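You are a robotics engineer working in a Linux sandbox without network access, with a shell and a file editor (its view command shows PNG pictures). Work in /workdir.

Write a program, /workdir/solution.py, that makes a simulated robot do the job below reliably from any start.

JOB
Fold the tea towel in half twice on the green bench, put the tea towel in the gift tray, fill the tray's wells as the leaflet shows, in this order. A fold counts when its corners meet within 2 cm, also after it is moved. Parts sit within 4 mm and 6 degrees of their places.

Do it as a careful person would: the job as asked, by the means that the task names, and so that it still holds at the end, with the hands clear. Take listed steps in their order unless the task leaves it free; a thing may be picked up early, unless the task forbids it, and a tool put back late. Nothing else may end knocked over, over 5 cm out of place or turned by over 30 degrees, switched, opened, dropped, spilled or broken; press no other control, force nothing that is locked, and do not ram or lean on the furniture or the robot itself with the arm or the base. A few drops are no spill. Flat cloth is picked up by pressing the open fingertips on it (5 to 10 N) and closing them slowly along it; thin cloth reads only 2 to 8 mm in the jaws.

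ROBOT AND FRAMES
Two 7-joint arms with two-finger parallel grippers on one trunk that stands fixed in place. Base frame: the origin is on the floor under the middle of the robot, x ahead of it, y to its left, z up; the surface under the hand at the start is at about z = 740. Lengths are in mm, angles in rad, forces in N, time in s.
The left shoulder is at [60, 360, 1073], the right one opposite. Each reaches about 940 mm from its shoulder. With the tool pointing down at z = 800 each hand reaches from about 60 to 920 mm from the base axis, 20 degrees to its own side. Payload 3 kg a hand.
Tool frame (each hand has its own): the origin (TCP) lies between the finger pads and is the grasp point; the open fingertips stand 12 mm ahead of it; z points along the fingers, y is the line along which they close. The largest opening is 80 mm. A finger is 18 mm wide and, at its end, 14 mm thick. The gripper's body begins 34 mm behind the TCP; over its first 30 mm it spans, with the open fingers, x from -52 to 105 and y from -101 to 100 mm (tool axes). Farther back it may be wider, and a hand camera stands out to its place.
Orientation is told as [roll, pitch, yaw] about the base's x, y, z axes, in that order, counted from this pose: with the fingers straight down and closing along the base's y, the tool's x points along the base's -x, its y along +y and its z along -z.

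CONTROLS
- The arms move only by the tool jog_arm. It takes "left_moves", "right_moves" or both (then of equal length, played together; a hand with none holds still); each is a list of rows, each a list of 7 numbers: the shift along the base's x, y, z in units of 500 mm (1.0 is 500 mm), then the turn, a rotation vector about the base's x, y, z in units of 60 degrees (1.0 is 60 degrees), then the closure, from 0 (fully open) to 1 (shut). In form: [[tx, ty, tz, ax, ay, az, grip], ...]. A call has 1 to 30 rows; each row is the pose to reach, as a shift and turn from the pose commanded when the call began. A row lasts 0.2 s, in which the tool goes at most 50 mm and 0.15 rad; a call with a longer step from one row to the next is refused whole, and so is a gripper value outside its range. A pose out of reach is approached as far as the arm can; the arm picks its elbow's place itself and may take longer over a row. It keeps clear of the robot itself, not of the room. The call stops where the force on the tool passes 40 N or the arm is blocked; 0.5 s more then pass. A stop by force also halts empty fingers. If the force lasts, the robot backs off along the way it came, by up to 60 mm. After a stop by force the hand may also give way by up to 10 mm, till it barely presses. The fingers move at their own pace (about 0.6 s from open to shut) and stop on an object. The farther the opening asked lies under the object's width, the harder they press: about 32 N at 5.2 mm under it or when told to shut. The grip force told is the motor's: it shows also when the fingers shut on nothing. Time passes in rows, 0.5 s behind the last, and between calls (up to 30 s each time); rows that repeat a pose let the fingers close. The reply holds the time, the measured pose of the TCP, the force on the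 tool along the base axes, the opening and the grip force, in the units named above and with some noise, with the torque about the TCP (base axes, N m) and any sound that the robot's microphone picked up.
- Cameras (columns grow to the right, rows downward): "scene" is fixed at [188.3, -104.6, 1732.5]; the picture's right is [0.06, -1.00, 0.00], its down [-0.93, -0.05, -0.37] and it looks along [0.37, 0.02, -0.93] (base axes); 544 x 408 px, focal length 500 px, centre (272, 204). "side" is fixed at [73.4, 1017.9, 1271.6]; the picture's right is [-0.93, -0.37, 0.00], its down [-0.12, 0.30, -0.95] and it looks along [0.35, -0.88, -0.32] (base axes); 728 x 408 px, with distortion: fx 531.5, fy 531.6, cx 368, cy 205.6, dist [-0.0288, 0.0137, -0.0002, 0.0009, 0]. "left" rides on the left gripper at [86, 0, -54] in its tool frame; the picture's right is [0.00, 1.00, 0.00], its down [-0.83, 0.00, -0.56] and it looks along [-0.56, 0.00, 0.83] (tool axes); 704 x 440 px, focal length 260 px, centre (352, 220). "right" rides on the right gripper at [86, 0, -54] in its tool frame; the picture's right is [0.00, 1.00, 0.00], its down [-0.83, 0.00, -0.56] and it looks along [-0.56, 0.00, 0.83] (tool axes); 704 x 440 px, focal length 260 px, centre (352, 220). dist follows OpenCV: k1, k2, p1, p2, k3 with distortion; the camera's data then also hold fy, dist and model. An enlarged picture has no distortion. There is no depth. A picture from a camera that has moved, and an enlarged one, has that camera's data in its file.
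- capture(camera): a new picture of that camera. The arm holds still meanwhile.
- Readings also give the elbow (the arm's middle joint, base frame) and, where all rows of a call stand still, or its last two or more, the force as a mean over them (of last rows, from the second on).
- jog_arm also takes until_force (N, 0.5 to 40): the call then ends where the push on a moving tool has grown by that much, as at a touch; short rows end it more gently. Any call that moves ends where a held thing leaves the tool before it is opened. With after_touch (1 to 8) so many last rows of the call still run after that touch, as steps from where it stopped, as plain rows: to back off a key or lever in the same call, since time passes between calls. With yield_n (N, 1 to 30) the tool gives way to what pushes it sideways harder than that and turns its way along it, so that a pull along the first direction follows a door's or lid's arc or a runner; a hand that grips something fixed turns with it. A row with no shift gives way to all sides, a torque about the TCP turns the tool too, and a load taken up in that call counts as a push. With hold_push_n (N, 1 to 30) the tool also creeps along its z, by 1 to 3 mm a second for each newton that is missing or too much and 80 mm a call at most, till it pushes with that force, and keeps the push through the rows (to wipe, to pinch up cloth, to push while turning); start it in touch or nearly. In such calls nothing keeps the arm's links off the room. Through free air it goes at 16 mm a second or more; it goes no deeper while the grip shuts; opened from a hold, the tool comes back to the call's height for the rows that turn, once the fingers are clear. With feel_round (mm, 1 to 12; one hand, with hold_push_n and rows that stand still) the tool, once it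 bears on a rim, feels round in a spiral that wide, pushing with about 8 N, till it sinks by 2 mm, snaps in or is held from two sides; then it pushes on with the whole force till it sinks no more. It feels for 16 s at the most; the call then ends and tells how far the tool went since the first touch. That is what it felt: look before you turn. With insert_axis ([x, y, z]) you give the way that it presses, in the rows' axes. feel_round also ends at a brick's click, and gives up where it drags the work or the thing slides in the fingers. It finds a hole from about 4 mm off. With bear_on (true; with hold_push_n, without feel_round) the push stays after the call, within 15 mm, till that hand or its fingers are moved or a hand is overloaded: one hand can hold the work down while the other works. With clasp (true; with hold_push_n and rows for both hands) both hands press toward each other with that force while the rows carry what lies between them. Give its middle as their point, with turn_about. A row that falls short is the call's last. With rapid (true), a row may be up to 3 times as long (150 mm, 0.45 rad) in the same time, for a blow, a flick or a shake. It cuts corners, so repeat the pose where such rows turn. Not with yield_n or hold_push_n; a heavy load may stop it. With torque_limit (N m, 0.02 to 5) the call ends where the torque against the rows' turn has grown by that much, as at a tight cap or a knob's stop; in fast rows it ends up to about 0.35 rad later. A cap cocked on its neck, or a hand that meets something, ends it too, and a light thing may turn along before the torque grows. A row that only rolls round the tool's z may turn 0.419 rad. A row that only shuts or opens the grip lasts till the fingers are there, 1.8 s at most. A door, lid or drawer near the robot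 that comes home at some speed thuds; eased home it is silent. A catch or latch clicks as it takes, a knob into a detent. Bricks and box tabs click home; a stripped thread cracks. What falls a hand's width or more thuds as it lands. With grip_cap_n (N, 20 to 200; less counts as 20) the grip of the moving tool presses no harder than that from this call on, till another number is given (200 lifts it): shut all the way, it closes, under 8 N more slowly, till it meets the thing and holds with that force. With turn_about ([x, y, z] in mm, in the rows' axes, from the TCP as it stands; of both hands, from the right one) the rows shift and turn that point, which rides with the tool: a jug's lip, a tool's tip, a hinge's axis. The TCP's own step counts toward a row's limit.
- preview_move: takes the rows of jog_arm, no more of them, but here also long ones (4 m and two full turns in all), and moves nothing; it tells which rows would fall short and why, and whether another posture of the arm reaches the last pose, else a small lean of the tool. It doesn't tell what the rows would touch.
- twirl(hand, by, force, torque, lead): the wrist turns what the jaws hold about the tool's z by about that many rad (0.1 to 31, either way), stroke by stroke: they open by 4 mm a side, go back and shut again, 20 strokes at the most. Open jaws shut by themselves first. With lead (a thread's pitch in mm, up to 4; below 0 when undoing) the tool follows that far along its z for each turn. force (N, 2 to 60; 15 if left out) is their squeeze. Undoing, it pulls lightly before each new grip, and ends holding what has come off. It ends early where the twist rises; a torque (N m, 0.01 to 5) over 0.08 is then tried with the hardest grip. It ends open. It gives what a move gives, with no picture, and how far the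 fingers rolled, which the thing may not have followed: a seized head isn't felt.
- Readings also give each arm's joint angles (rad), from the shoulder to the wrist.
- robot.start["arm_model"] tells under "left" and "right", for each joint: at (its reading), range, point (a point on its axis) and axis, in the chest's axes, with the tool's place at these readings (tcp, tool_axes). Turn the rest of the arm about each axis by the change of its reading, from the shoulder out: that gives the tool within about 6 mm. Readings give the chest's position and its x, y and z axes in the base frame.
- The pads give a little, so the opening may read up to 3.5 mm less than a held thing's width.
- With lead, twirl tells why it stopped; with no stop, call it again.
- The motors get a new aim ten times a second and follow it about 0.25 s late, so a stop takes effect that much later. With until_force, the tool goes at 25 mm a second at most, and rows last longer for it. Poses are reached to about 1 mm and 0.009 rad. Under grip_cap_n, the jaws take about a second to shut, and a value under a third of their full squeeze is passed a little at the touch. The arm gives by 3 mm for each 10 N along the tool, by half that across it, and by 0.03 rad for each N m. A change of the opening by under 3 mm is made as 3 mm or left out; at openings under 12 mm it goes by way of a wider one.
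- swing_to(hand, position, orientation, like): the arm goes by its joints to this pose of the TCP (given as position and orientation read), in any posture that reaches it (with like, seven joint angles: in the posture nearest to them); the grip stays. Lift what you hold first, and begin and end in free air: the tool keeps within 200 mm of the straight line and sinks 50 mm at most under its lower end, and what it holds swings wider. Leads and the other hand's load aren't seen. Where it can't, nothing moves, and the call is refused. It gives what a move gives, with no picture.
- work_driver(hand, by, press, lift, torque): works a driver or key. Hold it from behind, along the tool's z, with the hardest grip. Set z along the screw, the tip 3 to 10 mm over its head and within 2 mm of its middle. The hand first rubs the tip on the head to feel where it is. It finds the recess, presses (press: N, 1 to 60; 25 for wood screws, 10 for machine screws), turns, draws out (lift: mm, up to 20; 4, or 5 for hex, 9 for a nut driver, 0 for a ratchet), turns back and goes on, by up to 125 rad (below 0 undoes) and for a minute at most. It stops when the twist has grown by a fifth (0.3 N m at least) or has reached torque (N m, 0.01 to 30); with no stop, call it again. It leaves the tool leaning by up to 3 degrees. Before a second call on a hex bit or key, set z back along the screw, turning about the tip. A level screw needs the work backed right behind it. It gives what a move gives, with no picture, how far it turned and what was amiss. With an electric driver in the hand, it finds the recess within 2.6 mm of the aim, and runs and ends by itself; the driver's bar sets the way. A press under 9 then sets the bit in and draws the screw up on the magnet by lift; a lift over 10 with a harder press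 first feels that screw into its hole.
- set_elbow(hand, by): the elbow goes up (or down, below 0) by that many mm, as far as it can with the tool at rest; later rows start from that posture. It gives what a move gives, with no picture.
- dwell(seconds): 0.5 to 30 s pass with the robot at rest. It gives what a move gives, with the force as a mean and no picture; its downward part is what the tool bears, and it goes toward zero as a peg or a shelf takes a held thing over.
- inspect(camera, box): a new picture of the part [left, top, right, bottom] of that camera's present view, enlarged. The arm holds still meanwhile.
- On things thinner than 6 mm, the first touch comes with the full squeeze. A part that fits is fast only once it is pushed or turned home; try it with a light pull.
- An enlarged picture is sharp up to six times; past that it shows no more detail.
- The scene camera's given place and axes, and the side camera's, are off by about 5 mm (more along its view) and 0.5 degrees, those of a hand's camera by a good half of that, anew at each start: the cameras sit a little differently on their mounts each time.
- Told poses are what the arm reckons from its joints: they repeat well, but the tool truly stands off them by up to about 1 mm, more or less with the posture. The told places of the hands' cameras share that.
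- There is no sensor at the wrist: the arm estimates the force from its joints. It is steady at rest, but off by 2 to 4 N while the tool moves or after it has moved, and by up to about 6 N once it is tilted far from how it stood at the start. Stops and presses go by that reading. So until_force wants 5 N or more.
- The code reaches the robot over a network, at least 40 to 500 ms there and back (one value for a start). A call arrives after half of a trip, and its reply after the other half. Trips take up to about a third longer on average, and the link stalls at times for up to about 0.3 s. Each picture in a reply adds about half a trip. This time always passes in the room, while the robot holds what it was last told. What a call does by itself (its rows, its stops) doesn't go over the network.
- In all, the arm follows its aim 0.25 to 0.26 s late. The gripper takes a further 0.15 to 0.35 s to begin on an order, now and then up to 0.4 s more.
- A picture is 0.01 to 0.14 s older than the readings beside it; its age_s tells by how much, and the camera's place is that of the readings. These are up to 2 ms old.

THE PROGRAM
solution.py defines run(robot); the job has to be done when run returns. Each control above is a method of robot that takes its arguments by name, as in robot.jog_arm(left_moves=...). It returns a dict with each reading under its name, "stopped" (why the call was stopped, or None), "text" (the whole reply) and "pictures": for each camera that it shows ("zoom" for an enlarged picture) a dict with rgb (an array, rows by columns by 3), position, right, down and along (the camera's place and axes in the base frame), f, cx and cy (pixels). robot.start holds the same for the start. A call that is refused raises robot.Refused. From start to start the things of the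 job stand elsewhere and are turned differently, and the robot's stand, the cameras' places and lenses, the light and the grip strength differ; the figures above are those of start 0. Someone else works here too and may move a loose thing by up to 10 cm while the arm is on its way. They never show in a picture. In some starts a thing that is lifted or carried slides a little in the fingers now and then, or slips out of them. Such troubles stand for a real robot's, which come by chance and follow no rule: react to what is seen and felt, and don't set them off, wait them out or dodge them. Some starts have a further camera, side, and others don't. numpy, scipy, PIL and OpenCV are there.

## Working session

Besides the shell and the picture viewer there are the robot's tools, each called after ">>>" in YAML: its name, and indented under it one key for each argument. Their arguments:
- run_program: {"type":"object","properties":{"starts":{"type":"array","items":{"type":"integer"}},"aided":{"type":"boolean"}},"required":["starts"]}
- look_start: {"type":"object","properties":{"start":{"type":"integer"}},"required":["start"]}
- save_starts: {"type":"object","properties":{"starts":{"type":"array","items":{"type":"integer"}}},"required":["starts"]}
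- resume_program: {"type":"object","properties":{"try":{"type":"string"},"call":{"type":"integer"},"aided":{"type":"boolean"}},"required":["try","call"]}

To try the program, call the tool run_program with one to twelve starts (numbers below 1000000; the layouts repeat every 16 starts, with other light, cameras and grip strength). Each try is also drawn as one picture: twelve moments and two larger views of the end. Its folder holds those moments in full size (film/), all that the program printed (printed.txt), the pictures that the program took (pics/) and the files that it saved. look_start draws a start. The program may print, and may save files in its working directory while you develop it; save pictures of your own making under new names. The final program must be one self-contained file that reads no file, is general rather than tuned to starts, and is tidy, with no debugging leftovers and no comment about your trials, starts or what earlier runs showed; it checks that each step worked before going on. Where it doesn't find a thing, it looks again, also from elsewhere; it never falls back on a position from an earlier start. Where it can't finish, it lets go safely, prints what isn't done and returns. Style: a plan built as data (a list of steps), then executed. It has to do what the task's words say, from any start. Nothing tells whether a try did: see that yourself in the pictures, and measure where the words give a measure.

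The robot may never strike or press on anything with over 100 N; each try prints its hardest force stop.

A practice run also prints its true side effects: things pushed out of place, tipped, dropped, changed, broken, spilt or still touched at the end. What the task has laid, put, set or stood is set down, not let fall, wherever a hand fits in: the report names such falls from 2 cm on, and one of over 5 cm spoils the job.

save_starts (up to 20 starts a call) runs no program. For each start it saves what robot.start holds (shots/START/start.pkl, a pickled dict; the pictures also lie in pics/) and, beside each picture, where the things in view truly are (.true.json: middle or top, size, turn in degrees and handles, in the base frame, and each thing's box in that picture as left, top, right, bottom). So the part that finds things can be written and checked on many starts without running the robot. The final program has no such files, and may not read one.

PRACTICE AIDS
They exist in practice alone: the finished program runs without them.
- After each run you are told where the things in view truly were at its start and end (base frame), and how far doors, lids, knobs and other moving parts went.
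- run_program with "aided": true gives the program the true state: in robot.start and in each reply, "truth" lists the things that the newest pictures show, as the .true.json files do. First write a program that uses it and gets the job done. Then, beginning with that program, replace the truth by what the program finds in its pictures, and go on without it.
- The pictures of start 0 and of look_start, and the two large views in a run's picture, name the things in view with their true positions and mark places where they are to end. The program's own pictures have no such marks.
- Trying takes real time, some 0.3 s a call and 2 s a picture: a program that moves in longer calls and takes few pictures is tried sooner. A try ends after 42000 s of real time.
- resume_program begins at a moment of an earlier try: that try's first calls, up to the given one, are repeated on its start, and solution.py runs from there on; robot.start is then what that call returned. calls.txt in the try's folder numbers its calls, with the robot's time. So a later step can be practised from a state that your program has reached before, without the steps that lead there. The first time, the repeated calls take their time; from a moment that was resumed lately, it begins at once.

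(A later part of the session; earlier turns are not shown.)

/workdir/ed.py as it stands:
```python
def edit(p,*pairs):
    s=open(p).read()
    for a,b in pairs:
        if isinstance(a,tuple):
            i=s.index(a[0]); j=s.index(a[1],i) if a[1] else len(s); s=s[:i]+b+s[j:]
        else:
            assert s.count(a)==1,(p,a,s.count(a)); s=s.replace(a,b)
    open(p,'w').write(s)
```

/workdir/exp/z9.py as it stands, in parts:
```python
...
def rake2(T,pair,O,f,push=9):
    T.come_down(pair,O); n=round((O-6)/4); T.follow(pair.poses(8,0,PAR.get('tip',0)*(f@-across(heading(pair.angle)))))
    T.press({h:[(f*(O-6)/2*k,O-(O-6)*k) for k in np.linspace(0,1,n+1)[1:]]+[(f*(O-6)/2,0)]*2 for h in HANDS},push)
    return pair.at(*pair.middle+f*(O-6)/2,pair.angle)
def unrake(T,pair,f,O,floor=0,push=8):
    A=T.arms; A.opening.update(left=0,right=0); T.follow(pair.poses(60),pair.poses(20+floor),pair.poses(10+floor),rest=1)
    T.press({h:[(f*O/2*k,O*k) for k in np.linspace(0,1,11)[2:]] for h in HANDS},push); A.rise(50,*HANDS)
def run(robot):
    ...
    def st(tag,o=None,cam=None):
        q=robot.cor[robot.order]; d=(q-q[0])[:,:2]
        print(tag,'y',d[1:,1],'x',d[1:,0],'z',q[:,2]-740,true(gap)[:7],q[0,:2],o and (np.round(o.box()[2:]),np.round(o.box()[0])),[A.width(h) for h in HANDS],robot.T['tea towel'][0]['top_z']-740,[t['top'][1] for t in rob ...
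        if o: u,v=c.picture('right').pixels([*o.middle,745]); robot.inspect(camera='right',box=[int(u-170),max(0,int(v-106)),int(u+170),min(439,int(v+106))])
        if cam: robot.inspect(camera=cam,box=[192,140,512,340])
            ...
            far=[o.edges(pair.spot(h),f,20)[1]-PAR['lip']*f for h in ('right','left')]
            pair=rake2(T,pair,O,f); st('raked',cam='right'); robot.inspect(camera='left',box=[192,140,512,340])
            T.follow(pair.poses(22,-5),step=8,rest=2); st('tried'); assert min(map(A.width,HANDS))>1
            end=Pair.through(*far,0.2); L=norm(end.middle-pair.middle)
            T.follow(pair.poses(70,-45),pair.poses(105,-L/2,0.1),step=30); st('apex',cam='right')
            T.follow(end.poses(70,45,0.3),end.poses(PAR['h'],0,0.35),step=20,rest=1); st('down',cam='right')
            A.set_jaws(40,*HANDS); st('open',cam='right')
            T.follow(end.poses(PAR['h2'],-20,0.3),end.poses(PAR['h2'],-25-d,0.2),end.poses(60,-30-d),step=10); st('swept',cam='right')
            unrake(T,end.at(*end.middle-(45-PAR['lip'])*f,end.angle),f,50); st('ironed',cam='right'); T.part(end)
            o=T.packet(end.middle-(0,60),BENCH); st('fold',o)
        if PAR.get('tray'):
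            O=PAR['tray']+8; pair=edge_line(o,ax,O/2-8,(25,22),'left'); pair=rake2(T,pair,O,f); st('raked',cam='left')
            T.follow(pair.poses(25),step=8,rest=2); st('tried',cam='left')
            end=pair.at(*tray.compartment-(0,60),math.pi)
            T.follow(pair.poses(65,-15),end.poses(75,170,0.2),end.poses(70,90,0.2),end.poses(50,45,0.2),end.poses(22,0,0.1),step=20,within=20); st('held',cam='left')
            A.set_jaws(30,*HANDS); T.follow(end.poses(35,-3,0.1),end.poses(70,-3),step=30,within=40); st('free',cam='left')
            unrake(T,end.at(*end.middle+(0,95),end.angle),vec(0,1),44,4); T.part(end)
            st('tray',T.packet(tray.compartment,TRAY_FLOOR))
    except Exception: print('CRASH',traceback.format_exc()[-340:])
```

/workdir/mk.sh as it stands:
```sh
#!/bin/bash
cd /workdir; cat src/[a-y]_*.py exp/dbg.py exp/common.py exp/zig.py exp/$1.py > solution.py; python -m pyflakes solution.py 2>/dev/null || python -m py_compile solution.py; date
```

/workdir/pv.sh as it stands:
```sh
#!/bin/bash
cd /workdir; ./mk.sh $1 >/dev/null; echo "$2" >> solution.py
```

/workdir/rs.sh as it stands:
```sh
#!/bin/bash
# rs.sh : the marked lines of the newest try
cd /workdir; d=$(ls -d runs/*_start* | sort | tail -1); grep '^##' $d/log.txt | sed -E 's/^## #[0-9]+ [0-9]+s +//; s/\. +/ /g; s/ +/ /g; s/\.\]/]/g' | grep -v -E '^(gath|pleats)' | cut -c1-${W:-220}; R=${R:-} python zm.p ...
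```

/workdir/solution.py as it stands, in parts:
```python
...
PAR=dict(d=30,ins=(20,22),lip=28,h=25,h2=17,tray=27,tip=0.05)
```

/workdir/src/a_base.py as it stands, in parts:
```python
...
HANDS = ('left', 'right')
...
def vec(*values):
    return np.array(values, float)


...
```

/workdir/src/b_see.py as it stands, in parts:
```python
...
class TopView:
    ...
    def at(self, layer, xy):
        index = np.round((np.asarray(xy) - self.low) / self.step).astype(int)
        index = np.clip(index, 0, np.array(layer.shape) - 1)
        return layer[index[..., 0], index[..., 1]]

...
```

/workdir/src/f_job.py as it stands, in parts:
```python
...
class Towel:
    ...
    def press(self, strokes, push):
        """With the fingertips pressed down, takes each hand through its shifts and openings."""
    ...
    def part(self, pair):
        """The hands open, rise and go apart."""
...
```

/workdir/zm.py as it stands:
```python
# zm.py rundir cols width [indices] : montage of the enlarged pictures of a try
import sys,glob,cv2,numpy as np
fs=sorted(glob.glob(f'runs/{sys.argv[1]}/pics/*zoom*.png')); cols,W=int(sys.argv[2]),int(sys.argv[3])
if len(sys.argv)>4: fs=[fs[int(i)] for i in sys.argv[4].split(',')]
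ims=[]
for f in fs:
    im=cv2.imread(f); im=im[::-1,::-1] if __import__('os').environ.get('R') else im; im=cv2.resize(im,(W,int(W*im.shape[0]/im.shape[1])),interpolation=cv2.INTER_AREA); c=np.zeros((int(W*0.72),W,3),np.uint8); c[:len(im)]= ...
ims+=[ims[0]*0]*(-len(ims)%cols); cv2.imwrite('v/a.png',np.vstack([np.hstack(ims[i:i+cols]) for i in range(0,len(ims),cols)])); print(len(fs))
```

```bash
cd /workdir; ./rs.sh 5 320
```

```text
first y [ 0 -318 -325] x [0 3 0] z [ 1 3 17 1] GAPS 2 [417 240] None [80.2, 80.2] 17.0 [-243.0]
raked y [ -7 -296 -295] x [-6 10 0] z [ 1 2 21 2] GAPS 9 [417 234] None [7.2, 2.7] 21.0 [-243.0]
tried y [ -7 -291 -291] x [-6 7 -2] z [ 1 2 40 20] GAPS 9 [417 235] None [1.9, 2.7] 40.0 [-243.0]
apex y [ -7 -158 -161] x [-6 8 -1] z [ 1 2 123 104] GAP 200 [417 235] None [1.9, 2.7] 123.0 [-243.0]
down y [ -6 -27 -33] x [-5 6 -3] z [ 1 2 42 24] GAP 49 [418 241] None [1.9, 2.7] 42.0 [-243.0]
open y [ -6 -8 -14] x [-5 13 12] z [ 1 2 35 33] GAP 38 [418 241] None [39.9, 39.5] 35.0 [-243.0]
swept y [-6 1 -8] x [-5 6 7] z [ 1 2 1 13] GAP 16 [418 241] None [39.9, 39.5] 22.0 [-243.0]
ironed y [-6 5 -2] x [-5 2 6] z [1 2 1 9] GAP 14 [417 255] None [50.2, 50.2] 23.0 [-243.0]
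fold y [-6 5 -2] x [-5 2 6] z [1 2 1 9] GAP 14 [417 255] (([238., 170]), ([532., 189])) [80.2, 80.2] 23.0 [-243.0]
raked y [-6 4 -2] x [-4 2 6] z [ 1 2 1 10] GAP 13 [412 256] None [12.2, 4.9] 21.0 [-243.0]
tried y [-6 5 -4] x [-4 4 9] z [ 1 2 1 10] GAP 15 [413 258] None [11.8, 2.3] 40.0 [-243.0]
held y [ -2 6 -12] x [-1 14 14] z [ 5 6 5 13] GAP 20 [ 430 -159] None [11.8, 2.3] 38.0 [-243.0]
free y [ -2 6 -12] x [-1 13 14] z [ 5 6 5 13] GAP 20 [ 430 -159] None [29.6, 30.0] 24.0 [-243.0]
tray y [-2 7 -8] x [-1 12 13] z [ 5 6 5 13] GAP 17 [ 429 -152] (([242., 177]), ([ 551., -216])) [80.2, 79.8] 25.0 [-239.0]
02:24:29
```

View /workdir/v/a.png

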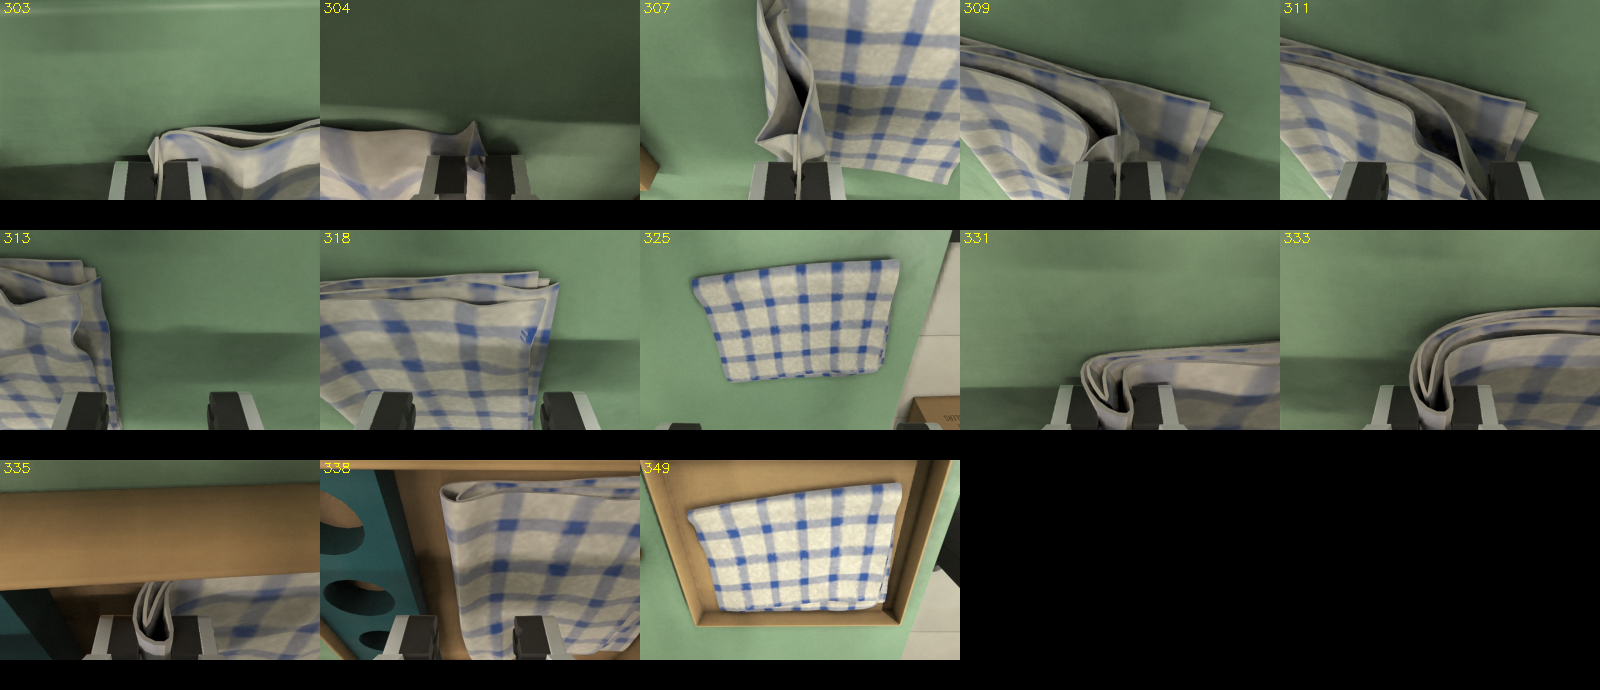

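```bash
cd /workdir; sed -n '244,252p' runs/141_start56/calls.txt | cut -c1-80; grep -n -A22 'def plough' old/src_128/*.py | cut -d- -f3- | head -40; python - <<'E'
from ed import edit
edit('exp/z9.py',
("""    T.press({h:[(f*(O-6)/2*k,O-(O-6)*k) for k in np.linspace(0,1,n+1)[1:]]+[(f*(O-6)/2,0)]*2 for h in HANDS},push)""",
"""    ks=np.linspace(0,1,25)[1:]; op=np.repeat([*np.linspace(O,3,9)[1:-1],0],3)
    T.press({h:[(f*(O-3)/2*k,w) for k,w in zip(ks,op)] for h in HANDS},push)"""),
("""unrake(T,end.at(*end.middle-(45-PAR['lip'])*f,end.angle),f,50); st('ironed',cam='right'); T.part(end)""","T.part(end)"),
("""unrake(T,end.at(*end.middle+(0,95),end.angle),vec(0,1),44,4); T.part(end)""","T.part(end)"),
("tray.compartment-(0,60)","tray.compartment-(0,66)"))
E
./pv.sh z9 "PAR=dict(d=30,ins=(20,22),lip=24,h=25,h2=17,tray=27,tip=0.04)"
```

```text
244 587.2 s jog_arm
245 589.8 s jog_arm
246 591.1 s jog_arm
247 592.7 s jog_arm
248 594.9 s jog_arm
249 599.5 s jog_arm
250 599.7 s capture
251 605.2 s jog_arm
252 608.2 s jog_arm
old/src_128/g_fold.py:52:    def plough(self, pair):
        """A finger of the left hand runs along under the lifted fold and stands it up between the jaws."""
        for deeper in 0, 7, 14:
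            way = (65, 70, -11), (65, 16, -11), (60, 16, 20 + deeper), (13, 16, 27 + deeper)
            self.arms.go(step=12, rest=1, left=[pair.closer(by).poses(high, ahead, 0.25)['left'] for by, high, ahead in way])
            self.towel.clasp('left', pair.closer(13).poses(9, deeper - 9)['left'])
            if self.arms.width('left') > FOUR_SHEETS:
                return
            self.towel.let_go('left')
        raise Trouble('the fold does not come between the fingers')

    def put_in_tray(self, outline, tray):
        """Takes it by the fold, the closed corner first, and draws it in over the tray's wall."""
        towel, pair = self.towel, self.fold_line(outline, 25, (20, 25))
        towel.come_down(pair, 60)
        self.arms.move(opening=80, left=pair.poses(70)['left'])
        towel.take_hold(['right'], FOUR_SHEETS, 85)
        self.plough(pair)
        pair = pair.closer(4)
        end = pair.at(*tray.compartment, angle_of(tray.along) + math.pi)
        towel.follow(pair.poses(65, -15), end.poses(70, 100, 0.2), end.poses(60, 20, 0.2), end.poses(36, -55, 0.2),
                     end.poses(26, -38, 0.2), step=20, within=20)
        towel.check_hold(*HANDS)
```

>>> resume_program:
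  try: "141_start56"
  call: 249
  aided: true

```text
start 56: the program ran to its end; ended at 689 s after 44 calls; force stops 0; side effects: none; picture: runs/142_start56/film.png
truly, at the start (base frame, mm): tea towel middle [589.0, 253.0, 759.0], its own corners [[551.0, 177.0, 741.0], [627.0, 156.0, 741.0], [574.0, 331.0, 741.0], [508.0, 360.0, 741.0]], 26% lying open; green bench top [745.0, 0.0, 740.0], turned 90.0 degrees; gift tray top [550.0, -243.0, 744.0], turned 90.0 degrees; copper cup middle [661.0, -60.0, 770.0], turned 137.0 degrees; copper cup middle [758.0, -225.0, 770.0], turned -139.0 degrees; tea tin middle [805.0, -10.0, 775.0], turned 116.0 degrees; pocket flask middle [778.0, -418.0, 820.0], turned 134.0 degrees; gift tray middle [550.0, -280.0, 757.0], turned -90.0 degrees; gift leaflet middle [988.0, -21.0, 873.0], turned -88.0 degrees
truly, at the end (base frame, mm): tea towel middle [547.0, -234.0, 748.0], its own corners [[440.0, -145.0, 747.0], [451.0, -147.0, 748.0], [436.0, -182.0, 751.0], [440.0, -145.0, 745.0]], 28% lying open; green bench top [745.0, 0.0, 740.0], turned 90.0 degrees; gift tray top [550.0, -243.0, 744.0], turned 90.0 degrees; copper cup middle [758.0, -225.0, 770.0], turned -139.0 degrees; pocket flask middle [440.0, -567.0, 820.0], turned 133.0 degrees; gift tray middle [550.0, -280.0, 757.0], turned -90.0 degrees
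```

```bash
cd /workdir; ./rs.sh 5 320
```

```text
first y [ 0 -318 -325] x [0 3 0] z [ 1 3 17 1] GAPS 2 [417 240] None [80.2, 80.2] 17.0 [-243.0]
raked y [ 0 -300 -311] x [0 4 1] z [ 1 3 17 1] GAPS 2 [419 239] None [11.4, 10.6] 18.0 [-243.0]
tried y [ 0 -294 -295] x [0 4 0] z [ 1 3 35 19] GAPS 2 [419 239] None [1.9, 3.0] 36.0 [-243.0]
apex y [ 0 -160 -162] x [0 4 0] z [ 1 3 118 102] GAP 198 [419 239] None [1.9, 3.0] 119.0 [-243.0]
down y [ 0 -22 -27] x [ 0 4 -1] z [ 1 3 37 23] GAP 42 [419 240] None [1.9, 3.0] 38.0 [-243.0]
open y [ 0 -6 -20] x [ 0 5 -1] z [ 1 3 25 24] GAP 30 [419 240] None [39.9, 39.9] 25.0 [-243.0]
swept y [ 0 -1 -14] x [ 0 2 -2] z [ 1 3 4 12] GAP 18 [419 240] None [39.9, 39.9] 16.0 [-243.0]
fold y [ 0 -1 -14] x [ 0 2 -2] z [ 1 3 4 12] GAP 18 [419 240] (([239., 170]), ([530., 163])) [80.2, 79.8] 16.0 [-243.0]
raked y [ 0 -2 -20] x [-1 1 -7] z [ 1 3 4 10] GAP 23 [422 247] None [10.3, 11.0] 17.0 [-243.0]
tried y [ 0 -3 -29] x [ 0 3 -9] z [ 1 3 4 10] GAP 32 [425 255] None [2.3, 2.7] 39.0 [-243.0]
held y [ 0 -2 -37] x [ 0 11 -4] z [ 5 7 8 11] GAP 38 [ 440 -145] None [2.3, 2.7] 36.0 [-243.0]
free y [ 0 -2 -37] x [ 0 11 -4] z [ 5 7 8 11] GAP 38 [ 440 -145] None [30.4, 29.6] 24.0 [-243.0]
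tray y [ 0 -2 -37] x [ 0 11 -4] z [ 5 7 8 11] GAP 38 [ 440 -145] (([237., 190]), ([ 550., -233])) [80.2, 80.2] 24.0 [-243.0]
02:30:13
```

View /workdir/v/a.png

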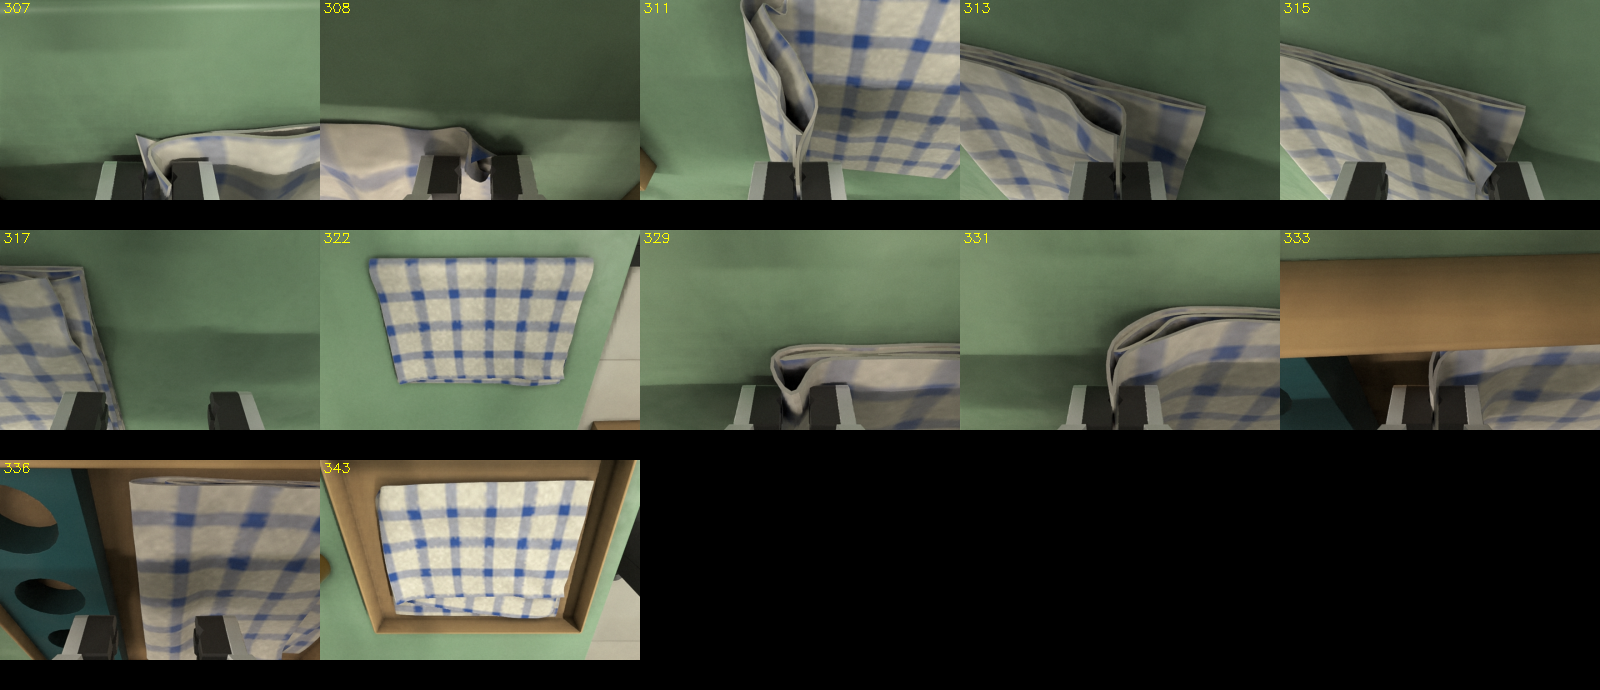

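```bash
cd /workdir; for d in $(ls -d runs/1[12][0-9]_* runs/13[0-5]_*); do grep -q 'def plough' $d/solution.py && k=P || k=-; grep '^##' $d/log.txt | grep -E ' (second|tray) [0-9]|put the towel' | sed -E 's/^## #[0-9]+ [0-9]+s //; s/ w[0-9,]+ l[0-9,]+//; s/Could not put the towel in the tray://' | grep -B1 -v '^second' | grep -v '^--' | cut -c1-75 | paste - - | sed "s|^|${d#runs/} $k |; s/_start/:/"; done | tail -40; sed -n 40,50p old/src_128/g_fold.py; grep -h -A14 'def clasp' old/src_128/*.py
```

```text
120:73 - second 257x171 GAP 38 [[-17,-4,3],[-15,0,4],[20,6,4],[13,0,13]] 	tray 262x177 GAP 41 [[-14,-12,7],[-18,-6,8],[17,15,9],[15,3,17]] [5. 4.]
120:73 -  after the move to the tray the towel measures 262 by 177 mm.	tray 266x195 a31 k2.7 N443 F438 R287 L279 z[6,7,16,8] 
120:74 - second 241x168 GAP 16 [[7,-4,1],[5,1,2],[-4,3,6],[-7,1,8]] 	tray 245x172 GAP 16 [[6,-3,5],[5,2,7],[-5,0,11],[-7,1,13]] [8. 4.]
120:76 - second 231x170 GAP 13 [[-3,-6,1],[1,3,3],[2,3,9],[0,-1,10]] 	tray 241x177 GAP 16 [[-1,3,17],[-4,-6,25],[3,3,29],[3,1,32]] [13. 22.]
120:76 -  again.	tray 239x178 a27 k2.4 N441 F448 R310 L316 z[24,16,31,28] 
120:76 - second 231x167 GAP 14 [[-2,-5,1],[-1,1,2],[4,2,10],[-1,1,14]] 	 the towel has slipped out of the left hand.
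120:77 - second 247x178 GAP 25 [[8,-5,1],[-9,10,1],[4,-11,1],[-3,5,6]] 	tray 251x174 GAP 22 [[-11,0,5],[10,-4,5],[11,2,6],[-11,2,7]] [ 6. 10.]
120:77 -  again.	tray 256x205 a31 k2.7 N448 F444 R299 L298 z[4,6,4,5] 
120:77 - second 244x171 GAP 20 [[-4,4,1],[10,5,1],[4,-11,2],[-10,1,3]] 	tray 240x170 GAP 15 [[4,-9,6],[4,6,6],[-2,3,7],[-6,1,9]] [-2.  4.]
120:78 - second 236x164 GAP 16 [[0,-9,1],[-4,1,3],[2,6,5],[2,2,8]] 	 the left hand stayed 55 mm short: None.
120:79 - second 242x170 GAP 20 [[0,-9,1],[-2,7,1],[8,3,2],[-6,-2,17]] 	tray 237x173 GAP 18 [[1,-7,5],[0,3,5],[-1,4,7],[0,-1,22]] [4. 7.]
120:80 - second 250x178 GAP 32 [[19,4,1],[-12,2,1],[7,-10,1],[-13,2,6]] 	tray 253x200 GAP 92 [[-43,-22,7],[16,2,39],[31,6,54],[-3,14,57]] [10. 36.]
120:80 -  after the move to the tray the towel measures 253 by 200 mm.	tray 254x178 a27 k2.3 N397 F435 R256 L285 z[6,56,38,53] 
120:80 - second 251x189 GAP 56 [[16,28,1],[-19,-16,4],[-5,-19,10],[8,7,16]] 	tray 247x178 GAP 41 [[6,21,5],[-15,-5,10],[0,-18,17],[8,2,23]] [-5.  4.]
120:81 - second 236x182 GAP 35 [[-9,-10,2],[11,19,4],[1,-5,4],[-2,-3,15]] 	tray 248x179 GAP 30 [[-11,-4,8],[10,18,12],[-3,-6,14],[4,-8,19]] [10. -2.]
120:81 -  again.	tray 256x192 a31 k3.1 N441 F424 R313 L290 z[13,7,18,11] 
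135:100 - second 225x168 GAP 18 [[3,-1,1],[-6,-3,2],[9,6,5],[-5,-2,7]] 	 the left hand stayed 257 mm short: None.
135:100 - second 231x159 GAP 31 [[6,2,1],[9,13,2],[-7,-6,8],[-9,-9,15]] 	 the left hand stayed 236 mm short: None.
135:85 - second 232x173 GAP 27 [[1,3,1],[-8,-13,1],[2,1,3],[4,9,10]] 	 the hems are not between the fingers.
135:87 - second 259x174 GAP 40 [[18,12,1],[17,-8,1],[-18,-1,8],[-18,-3,9]] 	 the hems are not between the fingers.
135:91 - second 233x166 GAP 16 [[0,-7,1],[-1,-3,2],[2,7,3],[-1,3,13]] 	tray 240x180 GAP 21 [[2,-4,5],[0,-4,7],[2,14,7],[-5,-4,16]] [ 4. -2.]
135:94 - second 241x167 GAP 15 [[-3,2,1],[4,-4,1],[6,-1,2],[-6,3,9]] 	tray 245x182 GAP 32 [[0,16,5],[3,-4,5],[4,0,6],[-7,-12,20]] [-10.   7.]
135:95 - second 235x165 GAP 17 [[-4,-10,1],[4,5,2],[0,2,3],[0,2,5]] 	tray 242x163 GAP 6 [[1,-3,6],[2,3,7],[-1,1,8],[-2,0,10]] [7. 0.]
135:96 - second 235x168 GAP 9 [[6,0,2],[-2,-5,2],[-2,4,4],[-2,0,8]] 	tray 245x178 GAP 23 [[3,1,5],[4,-3,7],[1,12,9],[-8,-9,14]] [ -4. -15.]
135:97 - second 244x177 GAP 32 [[2,-16,1],[12,14,1],[-7,3,1],[-8,0,4]] 	tray 251x182 GAP 41 [[6,2,5],[13,18,5],[-11,-16,6],[-7,-4,8]] [3. 2.]
135:98 - second 234x165 GAP 18 [[-1,-9,1],[7,7,1],[-3,-1,6],[-2,2,8]] 	tray 242x170 GAP 18 [[5,4,5],[2,5,8],[-2,-1,12],[-6,-7,14]] [  2. -14.]
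        place = vec(self.cell.near, self.side)
        towel.draw_in(*(pair.at(*place + shift, angle) for shift, angle in self.BEND))
        return towel.packet(place + (195, 180), BENCH)

    def fold_line(self, outline, depth, insets):
        """The hands over both ends of the fold that faces the tray, the left one in front."""
        middle, axis, _, _ = outline.box()
        axis = axis * math.copysign(1, axis[0])
        spots = [outline.edges(middle + 80 * out, across(axis))[0] + depth * across(axis) for out in (axis, -axis)]
        return Pair.through(*(outline.edges(spot, out)[1] - inset * out
                              for spot, out, inset in zip(spots, (axis, -axis), insets)), 0.25)
    def clasp(self, hand, end):
        """Closes the fingers, on the way to a pose, on cloth that already stands between them."""
        start, opening = self.arms.aim[hand], self.arms.opening[hand]
        self.arms.jog({hand: [(end + (start - end) * min(1, part * 1.3), opening * part)
                              for part in (*np.linspace(0.9, 0, 10), 0, 0)]})

    def scoop(self, y):
        """A finger of the right hand turns up the hems that overhang the bench; the other closes on them."""
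        near = self.cell.near
        lean = np.interp(near, [290, 320], [0.315, 0.36])       # less where the robot's stand is close
        closing, deep = vec(math.cos(lean), math.sin(lean)), 4.5 - 80 * math.sin(lean)

        def row(out, high, opening):
            x, z = vec(near - out, BENCH + high) + opening / 2 * closing + 12 * across(closing)
            return pose((x, y), z, math.pi / 2, (lean, 0)), opening
```

```bash
cd /workdir; sed -n 63,90p old/src_128/g_fold.py; echo ------; sed -n '/def fold_line/,$p' old/src_120/g_fold.py | diff - <(sed -n '/def fold_line/,$p' old/src_128/g_fold.py); echo -----; sed -n '/^class Pair/,/^class Towel/p' old/src_128/f_job.py; cat exp/zig.py exp/z4.py | cut -c1-260; head -8 src/f_job.py; tail -12 src/e_cell.py
```

```text
    def put_in_tray(self, outline, tray):
        """Takes it by the fold, the closed corner first, and draws it in over the tray's wall."""
        towel, pair = self.towel, self.fold_line(outline, 25, (20, 25))
        towel.come_down(pair, 60)
        self.arms.move(opening=80, left=pair.poses(70)['left'])
        towel.take_hold(['right'], FOUR_SHEETS, 85)
        self.plough(pair)
        pair = pair.closer(4)
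        end = pair.at(*tray.compartment, angle_of(tray.along) + math.pi)
        towel.follow(pair.poses(65, -15), end.poses(70, 100, 0.2), end.poses(60, 20, 0.2), end.poses(36, -55, 0.2),
                     end.poses(26, -38, 0.2), step=20, within=20)
        towel.check_hold(*HANDS)
        self.arms.set_jaws(40, *HANDS)
        towel.follow(end.poses(50, -55, 0.2), end.poses(110, -45), step=30, within=40)
        towel.part(end)
        return towel.packet(tray.compartment, TRAY_FLOOR)
------
8a9,19
>     def plough(self, pair):
>         """A finger of the left hand runs along under the lifted fold and stands it up between the jaws."""
>         for deeper in 0, 7, 14:
>             way = (65, 70, -11), (65, 16, -11), (60, 16, 20 + deeper), (13, 16, 27 + deeper)
>             self.arms.go(step=12, rest=1, left=[pair.closer(by).poses(high, ahead, 0.25)['left'] for by, high, ahead in way])
>             self.towel.clasp('left', pair.closer(13).poses(9, deeper - 9)['left'])
>             if self.arms.width('left') > FOUR_SHEETS:
>                 return
>             self.towel.let_go('left')
>         raise Trouble('the fold does not come between the fingers')
> 
10c21
<         """One hand lifts the closed corner; a finger of the other runs along under the fold and stands it up."""
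---
>         """Takes it by the fold, the closed corner first, and draws it in over the tray's wall."""
15,17c26
<         plough = (65, 70, -11), (65, 16, -11), (60, 16, 20), (13, 16, 27)
<         self.arms.go(step=12, rest=1, left=[pair.closer(by).poses(high, ahead, 0.25)['left'] for by, high, ahead in plough])
<         towel.clasp('left', pair.closer(13).poses(9, -9)['left'])
---
>         self.plough(pair)
19,21c28,30
<         end = pair.at(*tray.compartment + 4 * tray.along, angle_of(tray.along) + math.pi)
<         towel.follow(pair.poses(65, -15), end.poses(70, 100, 0.2), end.poses(60, 20, 0.2), end.poses(30, -35, 0.2),
<                      step=20, within=20)
---
>         end = pair.at(*tray.compartment, angle_of(tray.along) + math.pi)
>         towel.follow(pair.poses(65, -15), end.poses(70, 100, 0.2), end.poses(60, 20, 0.2), end.poses(36, -55, 0.2),
>                      end.poses(26, -38, 0.2), step=20, within=20)
-----
class Pair(namedtuple('Pair', 'middle angle span lean')):
    """Both hands on a line that runs from the right to the left one, cameras outwards, leaning apart."""

    @classmethod
    def through(cls, right, left, lean):
        line = left - right
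        return cls((right + left) / 2, nearest_turn(angle_of(line), math.pi / 2), norm(line), lean)

    def at(self, x, y, angle=math.pi / 2):
        return self._replace(middle=vec(x, y), angle=angle)

    def closer(self, by):
        return self._replace(span=self.span - 2 * by)

    @property
    def ahead(self):
        return -across(heading(self.angle))

    def poses(self, high, ahead=0.0, tip=0.0):
        """The hands this high over the bench, shifted and with the fingers tipped across their line."""
        poses = {}
        for hand, side in zip(HANDS, (1, -1)):
            out = side * heading(self.angle)
            poses[hand] = airborne(hand, self.middle + ahead * self.ahead + out * self.span / 2, TOUCH + high,
                                   self.angle - (math.pi if hand == 'left' else 0),
                                   tip * self.ahead - self.lean * out)
        return poses


class HemPair(Pair):
    """The same with the right hand's jaws turned onto the line, for holding a hem by its faces."""

    def poses(self, high, ahead=0.0, tip=0.0):
        aloft = np.interp(high, [17, 35], [0, 1])
        right = Pair(*self[:3], 0.3 + 0.3 * aloft).poses(high + 15 * aloft, ahead, tip)['right']
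        return {**super().poses(high, ahead, tip), 'right': right + pose((0, 0), 0, math.pi / 2)}


class Towel:
SIDE56={'position': [194.1, 699.7, 1229.0], 'right': [-0.8881, -0.4597, 0.0], 'down': [-0.1921, 0.3712, -0.9085], 'along': [0.4176, -0.8068, -0.4179], 'f': 484.0, 'cx': 368.0, 'cy': 205.6}
def take_edge(T, outline, out, flap, inset, opening, lean=0.0, sink=7):
    middle, axis, length, width = outline.box()
    along, size = (axis, length) if abs(axis @ out) < 0.7 else (across(axis), width)
    along = along * math.copysign(1, across(along) @ out)
    spots = []
    for s in -along, along:
        on_line = outline.edges(middle + s * (size / 2 - 50), across(along))[1] - flap * across(along)
        spots.append(outline.edges(on_line, s)[1] - inset * s)
    pair = Pair.through(*spots, lean); pair = pair._replace(angle=nearest_turn(pair.angle, math.pi/2))
    wide = pair._replace(angle=np.clip(pair.angle, 0.9, math.pi-0.9), span=max(pair.span, 220))
    T.cell.travel(opening=opening, **wide.poses(200))
    T.follow(pair.poses(100), pair.poses(20), pair.poses(8), rest=1)
    rel(T.arms.robot,T,'before')
    T.take_hold(HANDS, sink); print(' pleats',[T.arms.width(h) for h in HANDS]); rel(T.arms.robot,T,'pleated')
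    return pair
def zoom(T,box=(172,130,532,390)):
    for h in HANDS: T.arms.robot.inspect(camera=h,box=list(box))
def zigzag(T, pair, base, length, flap, opening):
    robot=T.arms.robot; near=flap+opening/2; H=length-near+12
    c=robot.cor; free=(c[:,:2]-pair.middle)@pair.ahead>100
    T.follow(pair.poses(H*0.6, H*0.3), base.poses(H+30,-25), step=35, rest=5, within=25); T.check_hold(*HANDS); rel(robot,T,'hanging'); zoom(T,(232,60,472,240))
    T.follow(base.poses(H+12,-20), base.poses(H-28,80), base.poses(H-110,160)); rel(robot,T,'landed')
    T.follow(base.poses(H-length/2,length/2+15), base.poses(55,near+52), step=30); rel(robot,T,'back'); zoom(T,(0,0,704,440))
    c=robot.cor[:,:2]; f=c[free]; u=heading(base.angle); h=c[~free]; now=base.middle+(near+52)*base.ahead
    if norm(f[0]-f[1])>100:
        f=f[np.argsort(f@u)]; t=Pair.through(*f,pair.lean); t=t._replace(span=pair.span,angle=nearest_turn(t.angle,base.angle))
    else: t=base._replace(middle=f.mean(0)-u*((h.mean(0)-now)@u))
    print(' target',t.middle-base.middle,round(t.angle-base.angle,3))
    T.follow(t.poses(26,near+18), t.poses(14,near+4), step=20); rel(robot,T,'down')
    T.unpleat({hand:-(opening/2+4)*t.ahead for hand in HANDS}); rel(robot,T,'done'); T.part(t)
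def seen(robot,T,xy,tag,true):
    o=T.overview(xy); print(tag,np.round(o.box()[2:]),true(gap),robot.T['tea towel'][0]['top_z']-740); side(robot,[*o.middle,745],150); return o
def gather(T, tips, d=24, opening=66, lean=0.0, press=False, flipcam={}):
    """tips: hand -> (xy, outwards); the camera is on the tip's side"""
    A=T.arms; st={}
    for h,(tip,out) in tips.items():
        yaw=nearest_turn(angle_of(out if h in flipcam else -out),easy_yaw(h,tip)); st[h]=pose(tip-d*out,TOUCH+5+7*lean,yaw,-out*lean); A.opening[h]=opening
    T.cell.travel(**st)
    if press: T.pleat(list(tips),4)
    else:
        A.move(step=2,rest=1,**{h:shifted(st[h],dz=-4) for h in tips}); print(' F',[A.force(h)[2] for h in tips]); A.set_jaws(0,*tips)
    print(' widths',[A.width(h) for h in tips])
def tiprel(robot,T,idx,tag):
    out=[]
    for h,i in idx.items():
        p=T.arms.measured(h); v=robot.cor[i]-p[:3]; out.append([round(v[:2]@-heading(p[3])),round(v[:2]@across(heading(p[3]))),round(robot.cor[i][2]-740)])
    print(' ',tag,out)
def closeups(robot,T,places,yaws=None):
    T.cell.travel(**{h:T.cell.viewpoint(h,xy,150,(yaws or {}).get(h,0),0.67) for h,xy in places.items()})
    for h in places: robot.inspect(camera=h,box=[212,120,492,320])
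def brief(robot,T,tag):
    l,r=(T.arms.measured(h)[:2] for h in HANDS); u=unit(l-r); c=robot.cor[robot.order]
    a=(c[:,:2]-l)@-across(u); s=(c[:,:2]-l)@u; s=np.where(s<-norm(l-r)/2,s+norm(l-r),s); f=lambda v:','.join(f'{x:.0f}' for x in v)
    print(' ',tag,'a',f(a),' s',f(s),' z',f(c[:,2]-740))
def true_pair(robot,T,o,fold,inset,lean,ahead=0.0):
    """hands on the middle line that runs along x, from the truth"""
    c=robot.cor; i=np.argsort(c[:,1]); R,L=i[:2],i[2:]
    if fold==1:
        R=R[np.argsort(c[R,0])]; L=L[np.argsort(c[L,0])]; n,f=((c[R]+c[L])/2)[:,:2]; robot.order=[L[0],R[0],L[1],R[1]]; robot.top=set(R)
    else:
        top=getattr(robot,'top',None) or {R[np.argmax(c[R,2])],L[np.argmax(c[L,2])]}
        f=c[:,:2].mean(0); u=unit(c[L,:2].mean(0)-c[R,:2].mean(0)); m=o.box()[0]; w=-across(u)
        mids=[np.mean(o.edges(m+k*70*w,u),axis=0) for k in(-1,1)]; e=o.edges(f,unit(mids[1]-mids[0])); n,f=(e[0],f) if norm(e[0]-f)>norm(e[1]-f) else (f,e[1])
        robot.order=sorted(L,key=lambda k:k not in top)+sorted(R,key=lambda k:k in top)
    d=unit(f-n); return Pair.through(n+inset[0]*d,f-inset[1]*d,lean,ahead)
LAYOUTS=[(230,50),(280,100),(280,0),(330,100),(330,-50),(380,100),(380,0),(430,50),(430,-50),(430,-100)]
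def preview(robot,A,stations,show=False):
    import re
    m={h+'_moves':[[*map(float,(s[h][:3]-A.aim[h][:3])/500),*map(float,Rotation.from_matrix(tool_axes(s[h])@tool_axes(A.aim[h]).T).as_rotvec()/(math.pi/3)),1.0] for s in stations] for h in HANDS}
    try: t=robot.preview_move(**m)['text']
    except robot.Refused as e: return 'REF '+str(e)[:150]
    if show: print(t[:700])
    if 'short' not in t: return 'ok'
    return ' '.join(x[:230] for x in t.split('\n') if 'short' in x)
def peek(robot,T,xy,yaws=(0,-0.8,-1.57),hand='left'):
    for yaw in yaws:
        T.cell.travel(opening=80,**{hand:pose(xy-20*heading(yaw),TOUCH+25,yaw,0.35*heading(yaw))})
        u,v=T.cell.picture(hand).pixels([*xy,746]); robot.inspect(camera=hand,box=[int(u-120),int(v-75),int(u+120),min(439,int(v+75))])
def run(robot):
    tt=[t for t in robot.start['truth'] if t['name']=='green bench'][0]['top']; near,by=tt[0]-365,tt[1]
    robot,j,true=resumed(robot,near,by); c=j.cell; A=c.arms; T=j.towel; F=j.folder
    c.rest('left')
    c.travel(left=pose((480,330),1050,-1.5),right=pose((480,-50),1050,1.5)); A.untwist(*HANDS,most=0.2); st=[]; home=dict(A.aim)
    nop=lambda *a,**k:None
    def move(a,step=0,rest=0,opening=0,options=0,within=0,**w):
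        for i in range(len(np.atleast_2d(next(iter(w.values()))))): A.aim.update({h:np.atleast_2d(w[h])[i] for h in w}); st.append(dict(A.aim))
    Arms.go=Arms.move=move; Towel.take_hold=lambda t,h,l=0,lift=22:move(0,**{x:at_height(A.aim[x],TOUCH+lift) for x in h}); Cell.rest=Towel.check_hold=Towel.packet=Towel.part=Arms.set_jaws=nop; Arms.width=lambda *a:5
    Cell.travel=lambda c,opening=None,**t:move(0,**{h:[raised(h,t[h],1000),t[h]] for h in t})
    Towel.scoop=lambda t,h,y,p:c.travel(**{h:pose((c.near-2,y),761,-OUTWARDS[h][1]*math.pi/2,(0.3,0))})
    Towel.rake=lambda t,h,i:move(0,**{h:at_height(shifted(A.aim[h],*i*20),TOUCH+22)})
    class Box:
        def __init__(s,m,ax): s.m,s.ax=m,ax
        def box(s): return s.m,s.ax,240,170
        def edges(s,p,d): h=120 if abs(d@s.ax)>0.9 else 85; q=p-d*((p-s.m)@d); return q-h*d,q+h*d
    def tryit(op):
        st.clear(); op(); A.aim.update(home); r=preview(robot,A,st[:30]); return f'({len(st)})'+(r[r.find('row'):].replace('the arm would meet the other arm; short by','arms')[:70]) if r!='ok' else r
    for near,by in LAYOUTS:
        c.near,c.left_edge=near,by+640; j.tray.strip=vec(near+170,by-382); j.tray.compartment=j.tray.strip+(0,139); T=Towel(c,j.tray); F=Folder(T)
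        Folder.middle_line=lambda *a:Pair(vec(near+94,F.side+195),0,184,0,None)
        def tray(): c.travel(right=pose((420,-330),1080,0.5)); F.put_in_tray(Box(vec(near+111,F.side+150),heading(-0.13)),j.tray)
        print(near,by,'f2',tryit(lambda:F.fold_again(0)),'tray',tryit(tray))


# Where to pinch, the line along which the fingers close, their opening, the way in which
# the cloth leads from there to the other hand, and whether the fingertips stand on it.
Pinch = namedtuple('Pinch', 'spot closing opening lead on_cloth', defaults=[True])


class Pair(namedtuple('Pair', 'middle angle span lean at_hem')):
            try:
                self.travel(opening=80, **{hand: self.rest_pose(hand)})
            except Trouble:
                self.arms.swing(hand, self.rest_pose(hand))
            self.arms.untwist(hand)

    def survey(self):
        self.arms.go(left=pose((370, 450), 1150, 0, (-0.12, 0)),
                     right=pose((370, -170), 1150, 0, (-0.12, 0)), opening=80, rest=1)
        pictures = [self.picture(hand) for hand in HANDS]
        self.near, self.left_edge, self.right_edge = find_bench(pictures)
        return pictures
```

```bash
cd /workdir; cat src/d_cloth.py src/e_cell.py
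```

```text
# ---------------------------------------------------------------- the towel's outline

LONG, SHORT = 450.0, 320.0      # the towel's sides
TWO_SHEETS = 1.65               # the least that a pleat reads in the jaws
FOUR_SHEETS = 3.25              # and a pleat of two layers
CHECK = 39.0                    # from stripe to stripe


class Outline:
    """The towel's silhouette on the bench."""

    def __init__(self, view, beyond=0.0):
        self.view, self.mask = view, np.pad(view.towel()[1:-1, 1:-1], 1) & (view.xy[..., 0] > beyond)
        self.points = view.xy[self.mask]
        if len(self.points) * view.step ** 2 < 1200:
            raise Trouble('the towel is not in view')
        self.area = len(self.points) * view.step ** 2
        self.depth = ndimage.distance_transform_edt(self.mask) * view.step
        self.middle = self.points.mean(axis=0)

    def thickest(self):
        score = self.depth[self.mask] - 0.3 * np.linalg.norm(self.points - self.middle, axis=1)
        return self.points[np.argmax(score)]

    def tip(self, outwards, around=None, within=90.0):
        """The sharp point that reaches farthest outwards, and the way into the cloth from it."""
        angle = 2 * math.pi * self.view.share(self.mask, 40)
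        rim = self.mask & (self.depth < 1.5 * self.view.step)
        if around is not None:
            rim &= np.linalg.norm(self.view.xy - around, axis=-1) < within
        if rim.sum() < 10:
            raise Trouble('no corner of the towel is where it should lie')
        score = self.view.xy[rim] @ outwards - 70 * np.maximum(angle[rim], 1.2) - 25 * angle[rim]
        tip = self.view.xy[rim][np.argmax(score)]
        close = self.points[np.linalg.norm(self.points - tip, axis=1) < 70]
        return tip, unit(close.mean(axis=0) - tip)

    def fill(self, tip, radius=45.0):
        """The angle that the cloth takes up around a tip."""
        close = np.linalg.norm(self.points - tip, axis=1) < radius
        return 2 * close.sum() * self.view.step ** 2 / radius ** 2

    def cross_section(self, spot, direction):
        """The middle and half the width of the cloth along a line through spot."""
        steps = np.arange(70.0)
        runs = [np.argmin(np.append(self.view.at(self.mask, spot + side * steps[:, None] * direction), False))
                for side in (1, -1)]
        return spot + direction * np.clip((runs[0] - runs[1]) / 2, -15, 15), sum(runs) / 2

    def edges(self, spot, direction, band=30.0):
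        """The two places where a band through spot leaves the cloth, the one ahead last."""
        steps = np.arange(-LONG, LONG, 0.5)
        lines = spot + np.linspace(-band / 2, band / 2, 15)[:, None, None] * across(direction)
        inside = self.view.at(self.mask, lines + steps[:, None] * direction)
        if not inside.any(axis=1).all():
            raise Trouble('the towel does not lie as expected')
        return (spot + steps[inside.argmax(axis=1)].mean() * direction,
                spot + steps[::-1][inside[:, ::-1].argmax(axis=1)].mean() * direction)

    def weave(self, spot, radius=50.0):
        """The direction of the stripes around a spot, up to a quarter turn."""
        offsets = self.view.xy - spot
        weights = np.exp(-2 * (offsets ** 2).sum(axis=-1) / radius ** 2) * (self.depth > 4)
        close = weights > 0.02
        if close.sum() < 50:
            raise Trouble('the towel does not lie as expected')
        blue = weights[close] * (self.view.blue[close] - np.average(self.view.blue[close], weights=weights[close]))
        angles = np.arange(90) * math.pi / 90
        waves = np.exp(2j * math.pi / CHECK * offsets[close] @ [np.cos(angles), np.sin(angles)])
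        return angles[np.argmax(np.abs(blue @ waves).reshape(2, 45).sum(axis=0))]

    def box(self):
        """Middle, long axis (pointing left), length and width of the box around it."""
        middle, (a, b), degrees = cv2.minAreaRect(self.points.astype(np.float32))
        angle = math.radians(degrees) + (0 if a >= b else math.pi / 2)
        return vec(*middle), heading(nearest_turn(angle, math.pi / 2, math.pi)), max(a, b), min(a, b)

    def corner(self, outwards, around=None):
        """The middle of what reaches farthest outwards, be it sharp or blunt."""
        points = self.points if around is None else self.points[np.linalg.norm(self.points - around, axis=1) < 80]
        if len(points) < 50:
            raise Trouble('no corner of the towel is where it should lie')
        return points[points @ outwards > (points @ outwards).max() - 3].mean(axis=0)

    def bisectors(self):
        """Out through the near right, near left, far left and far right corner."""
        axis = self.box()[1]
        return [unit(a * axis + b * across(axis)) for a, b in ((-1, 1), (1, 1), (1, -1), (-1, -1))]

    def corners(self):
        return np.array([self.corner(outwards) for outwards in self.bisectors()])

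    def bluntness(self, corner):
        """Below zero for a corner that lies open, above it for one that is turned up or under."""
        return self.fill(corner, 30) - 2.22

    def lies_flat(self):
        """Whether it lies across the bench with its full sides and diagonals and with square corners."""
        corners = self.corners()
        sides = np.linalg.norm(corners - np.roll(corners, -1, axis=0), axis=1)
        diagonals = np.linalg.norm(corners[:2] - corners[2:], axis=1)
        return (self.area > 0.99 * LONG * SHORT and abs(self.box()[1][0]) < 0.3
                and np.abs(sides - (LONG, SHORT, LONG, SHORT) - 5).max() < 14
                and diagonals.mean() > math.hypot(LONG, SHORT) - 6.5
                and max(map(self.bluntness, corners)) < 0)

    def lies_folded(self):
        _, _, length, width = self.box()
        return 0.82 * length * width < self.area < 0.58 * LONG * SHORT and length < SHORT + 40

    def whole(self):
        """Whether the picture goes on all round the towel."""
        return (self.view.grow(self.mask, 6) & ~self.view.seen).sum() * self.view.step ** 2 < 300


# ---------------------------------------------------------------- the job

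WORK_DEPTH = 428.0      # from the bench's near edge; the leaflet stands behind
OUTWARDS = {'left': vec(0, 1), 'right': vec(0, -1)}


class Cell:
    """The robot at its bench: what is known of the place, and how to look at it."""

    def __init__(self, robot):
        self.robot, self.arms = robot, Arms(robot)
        self.cast = {hand: None for hand in HANDS}
        self.mount = {hand: np.zeros(6) for hand in HANDS}
        self.near = self.left_edge = self.right_edge = None

    def picture(self, hand):
        data = self.robot.capture(camera=hand)['pictures'][hand]
        picture = Picture(data, self.arms.width(hand), self.cast[hand], self.mount[hand])
        self.cast[hand] = picture.cast
        return picture

    def rest_pose(self, hand):
        return pose((380, 660) if hand == 'left' else (420, -330), 1080)

    def viewpoint(self, hand, xy, height, yaw=0.0, ahead=0.3):
        """A pose with the camera at this height over the bench and xy well in view."""
        at = np.asarray(xy) + (86 - ahead * height) * heading(yaw)
        return airborne(hand, at, BENCH + height - 54, yaw)

    def travel(self, opening=None, **targets):
        """Takes the hands up, over and down to their poses."""
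        ways = {}
        for hand, target in targets.items():
            here = self.arms.aim[hand]
            z = max(min(here[2], 1000), min(target[2], 1000), BENCH + 100)
            ways[hand] = [raised(hand, here, max(z, here[2])), raised(hand, target, max(z, target[2])),
                          shifted(target, dz=12 * (target[2] < z)), target]
        self.arms.go(rest=1, opening=opening, **ways)

    def rest(self, *hands):
        """Takes empty hands out of the way."""
        for hand in hands:
            try:
                self.travel(opening=80, **{hand: self.rest_pose(hand)})
            except Trouble:
                self.arms.swing(hand, self.rest_pose(hand))
            self.arms.untwist(hand)

    def survey(self):
        self.arms.go(left=pose((370, 450), 1150, 0, (-0.12, 0)),
                     right=pose((370, -170), 1150, 0, (-0.12, 0)), opening=80, rest=1)
        pictures = [self.picture(hand) for hand in HANDS]
        self.near, self.left_edge, self.right_edge = find_bench(pictures)
        return pictures
```

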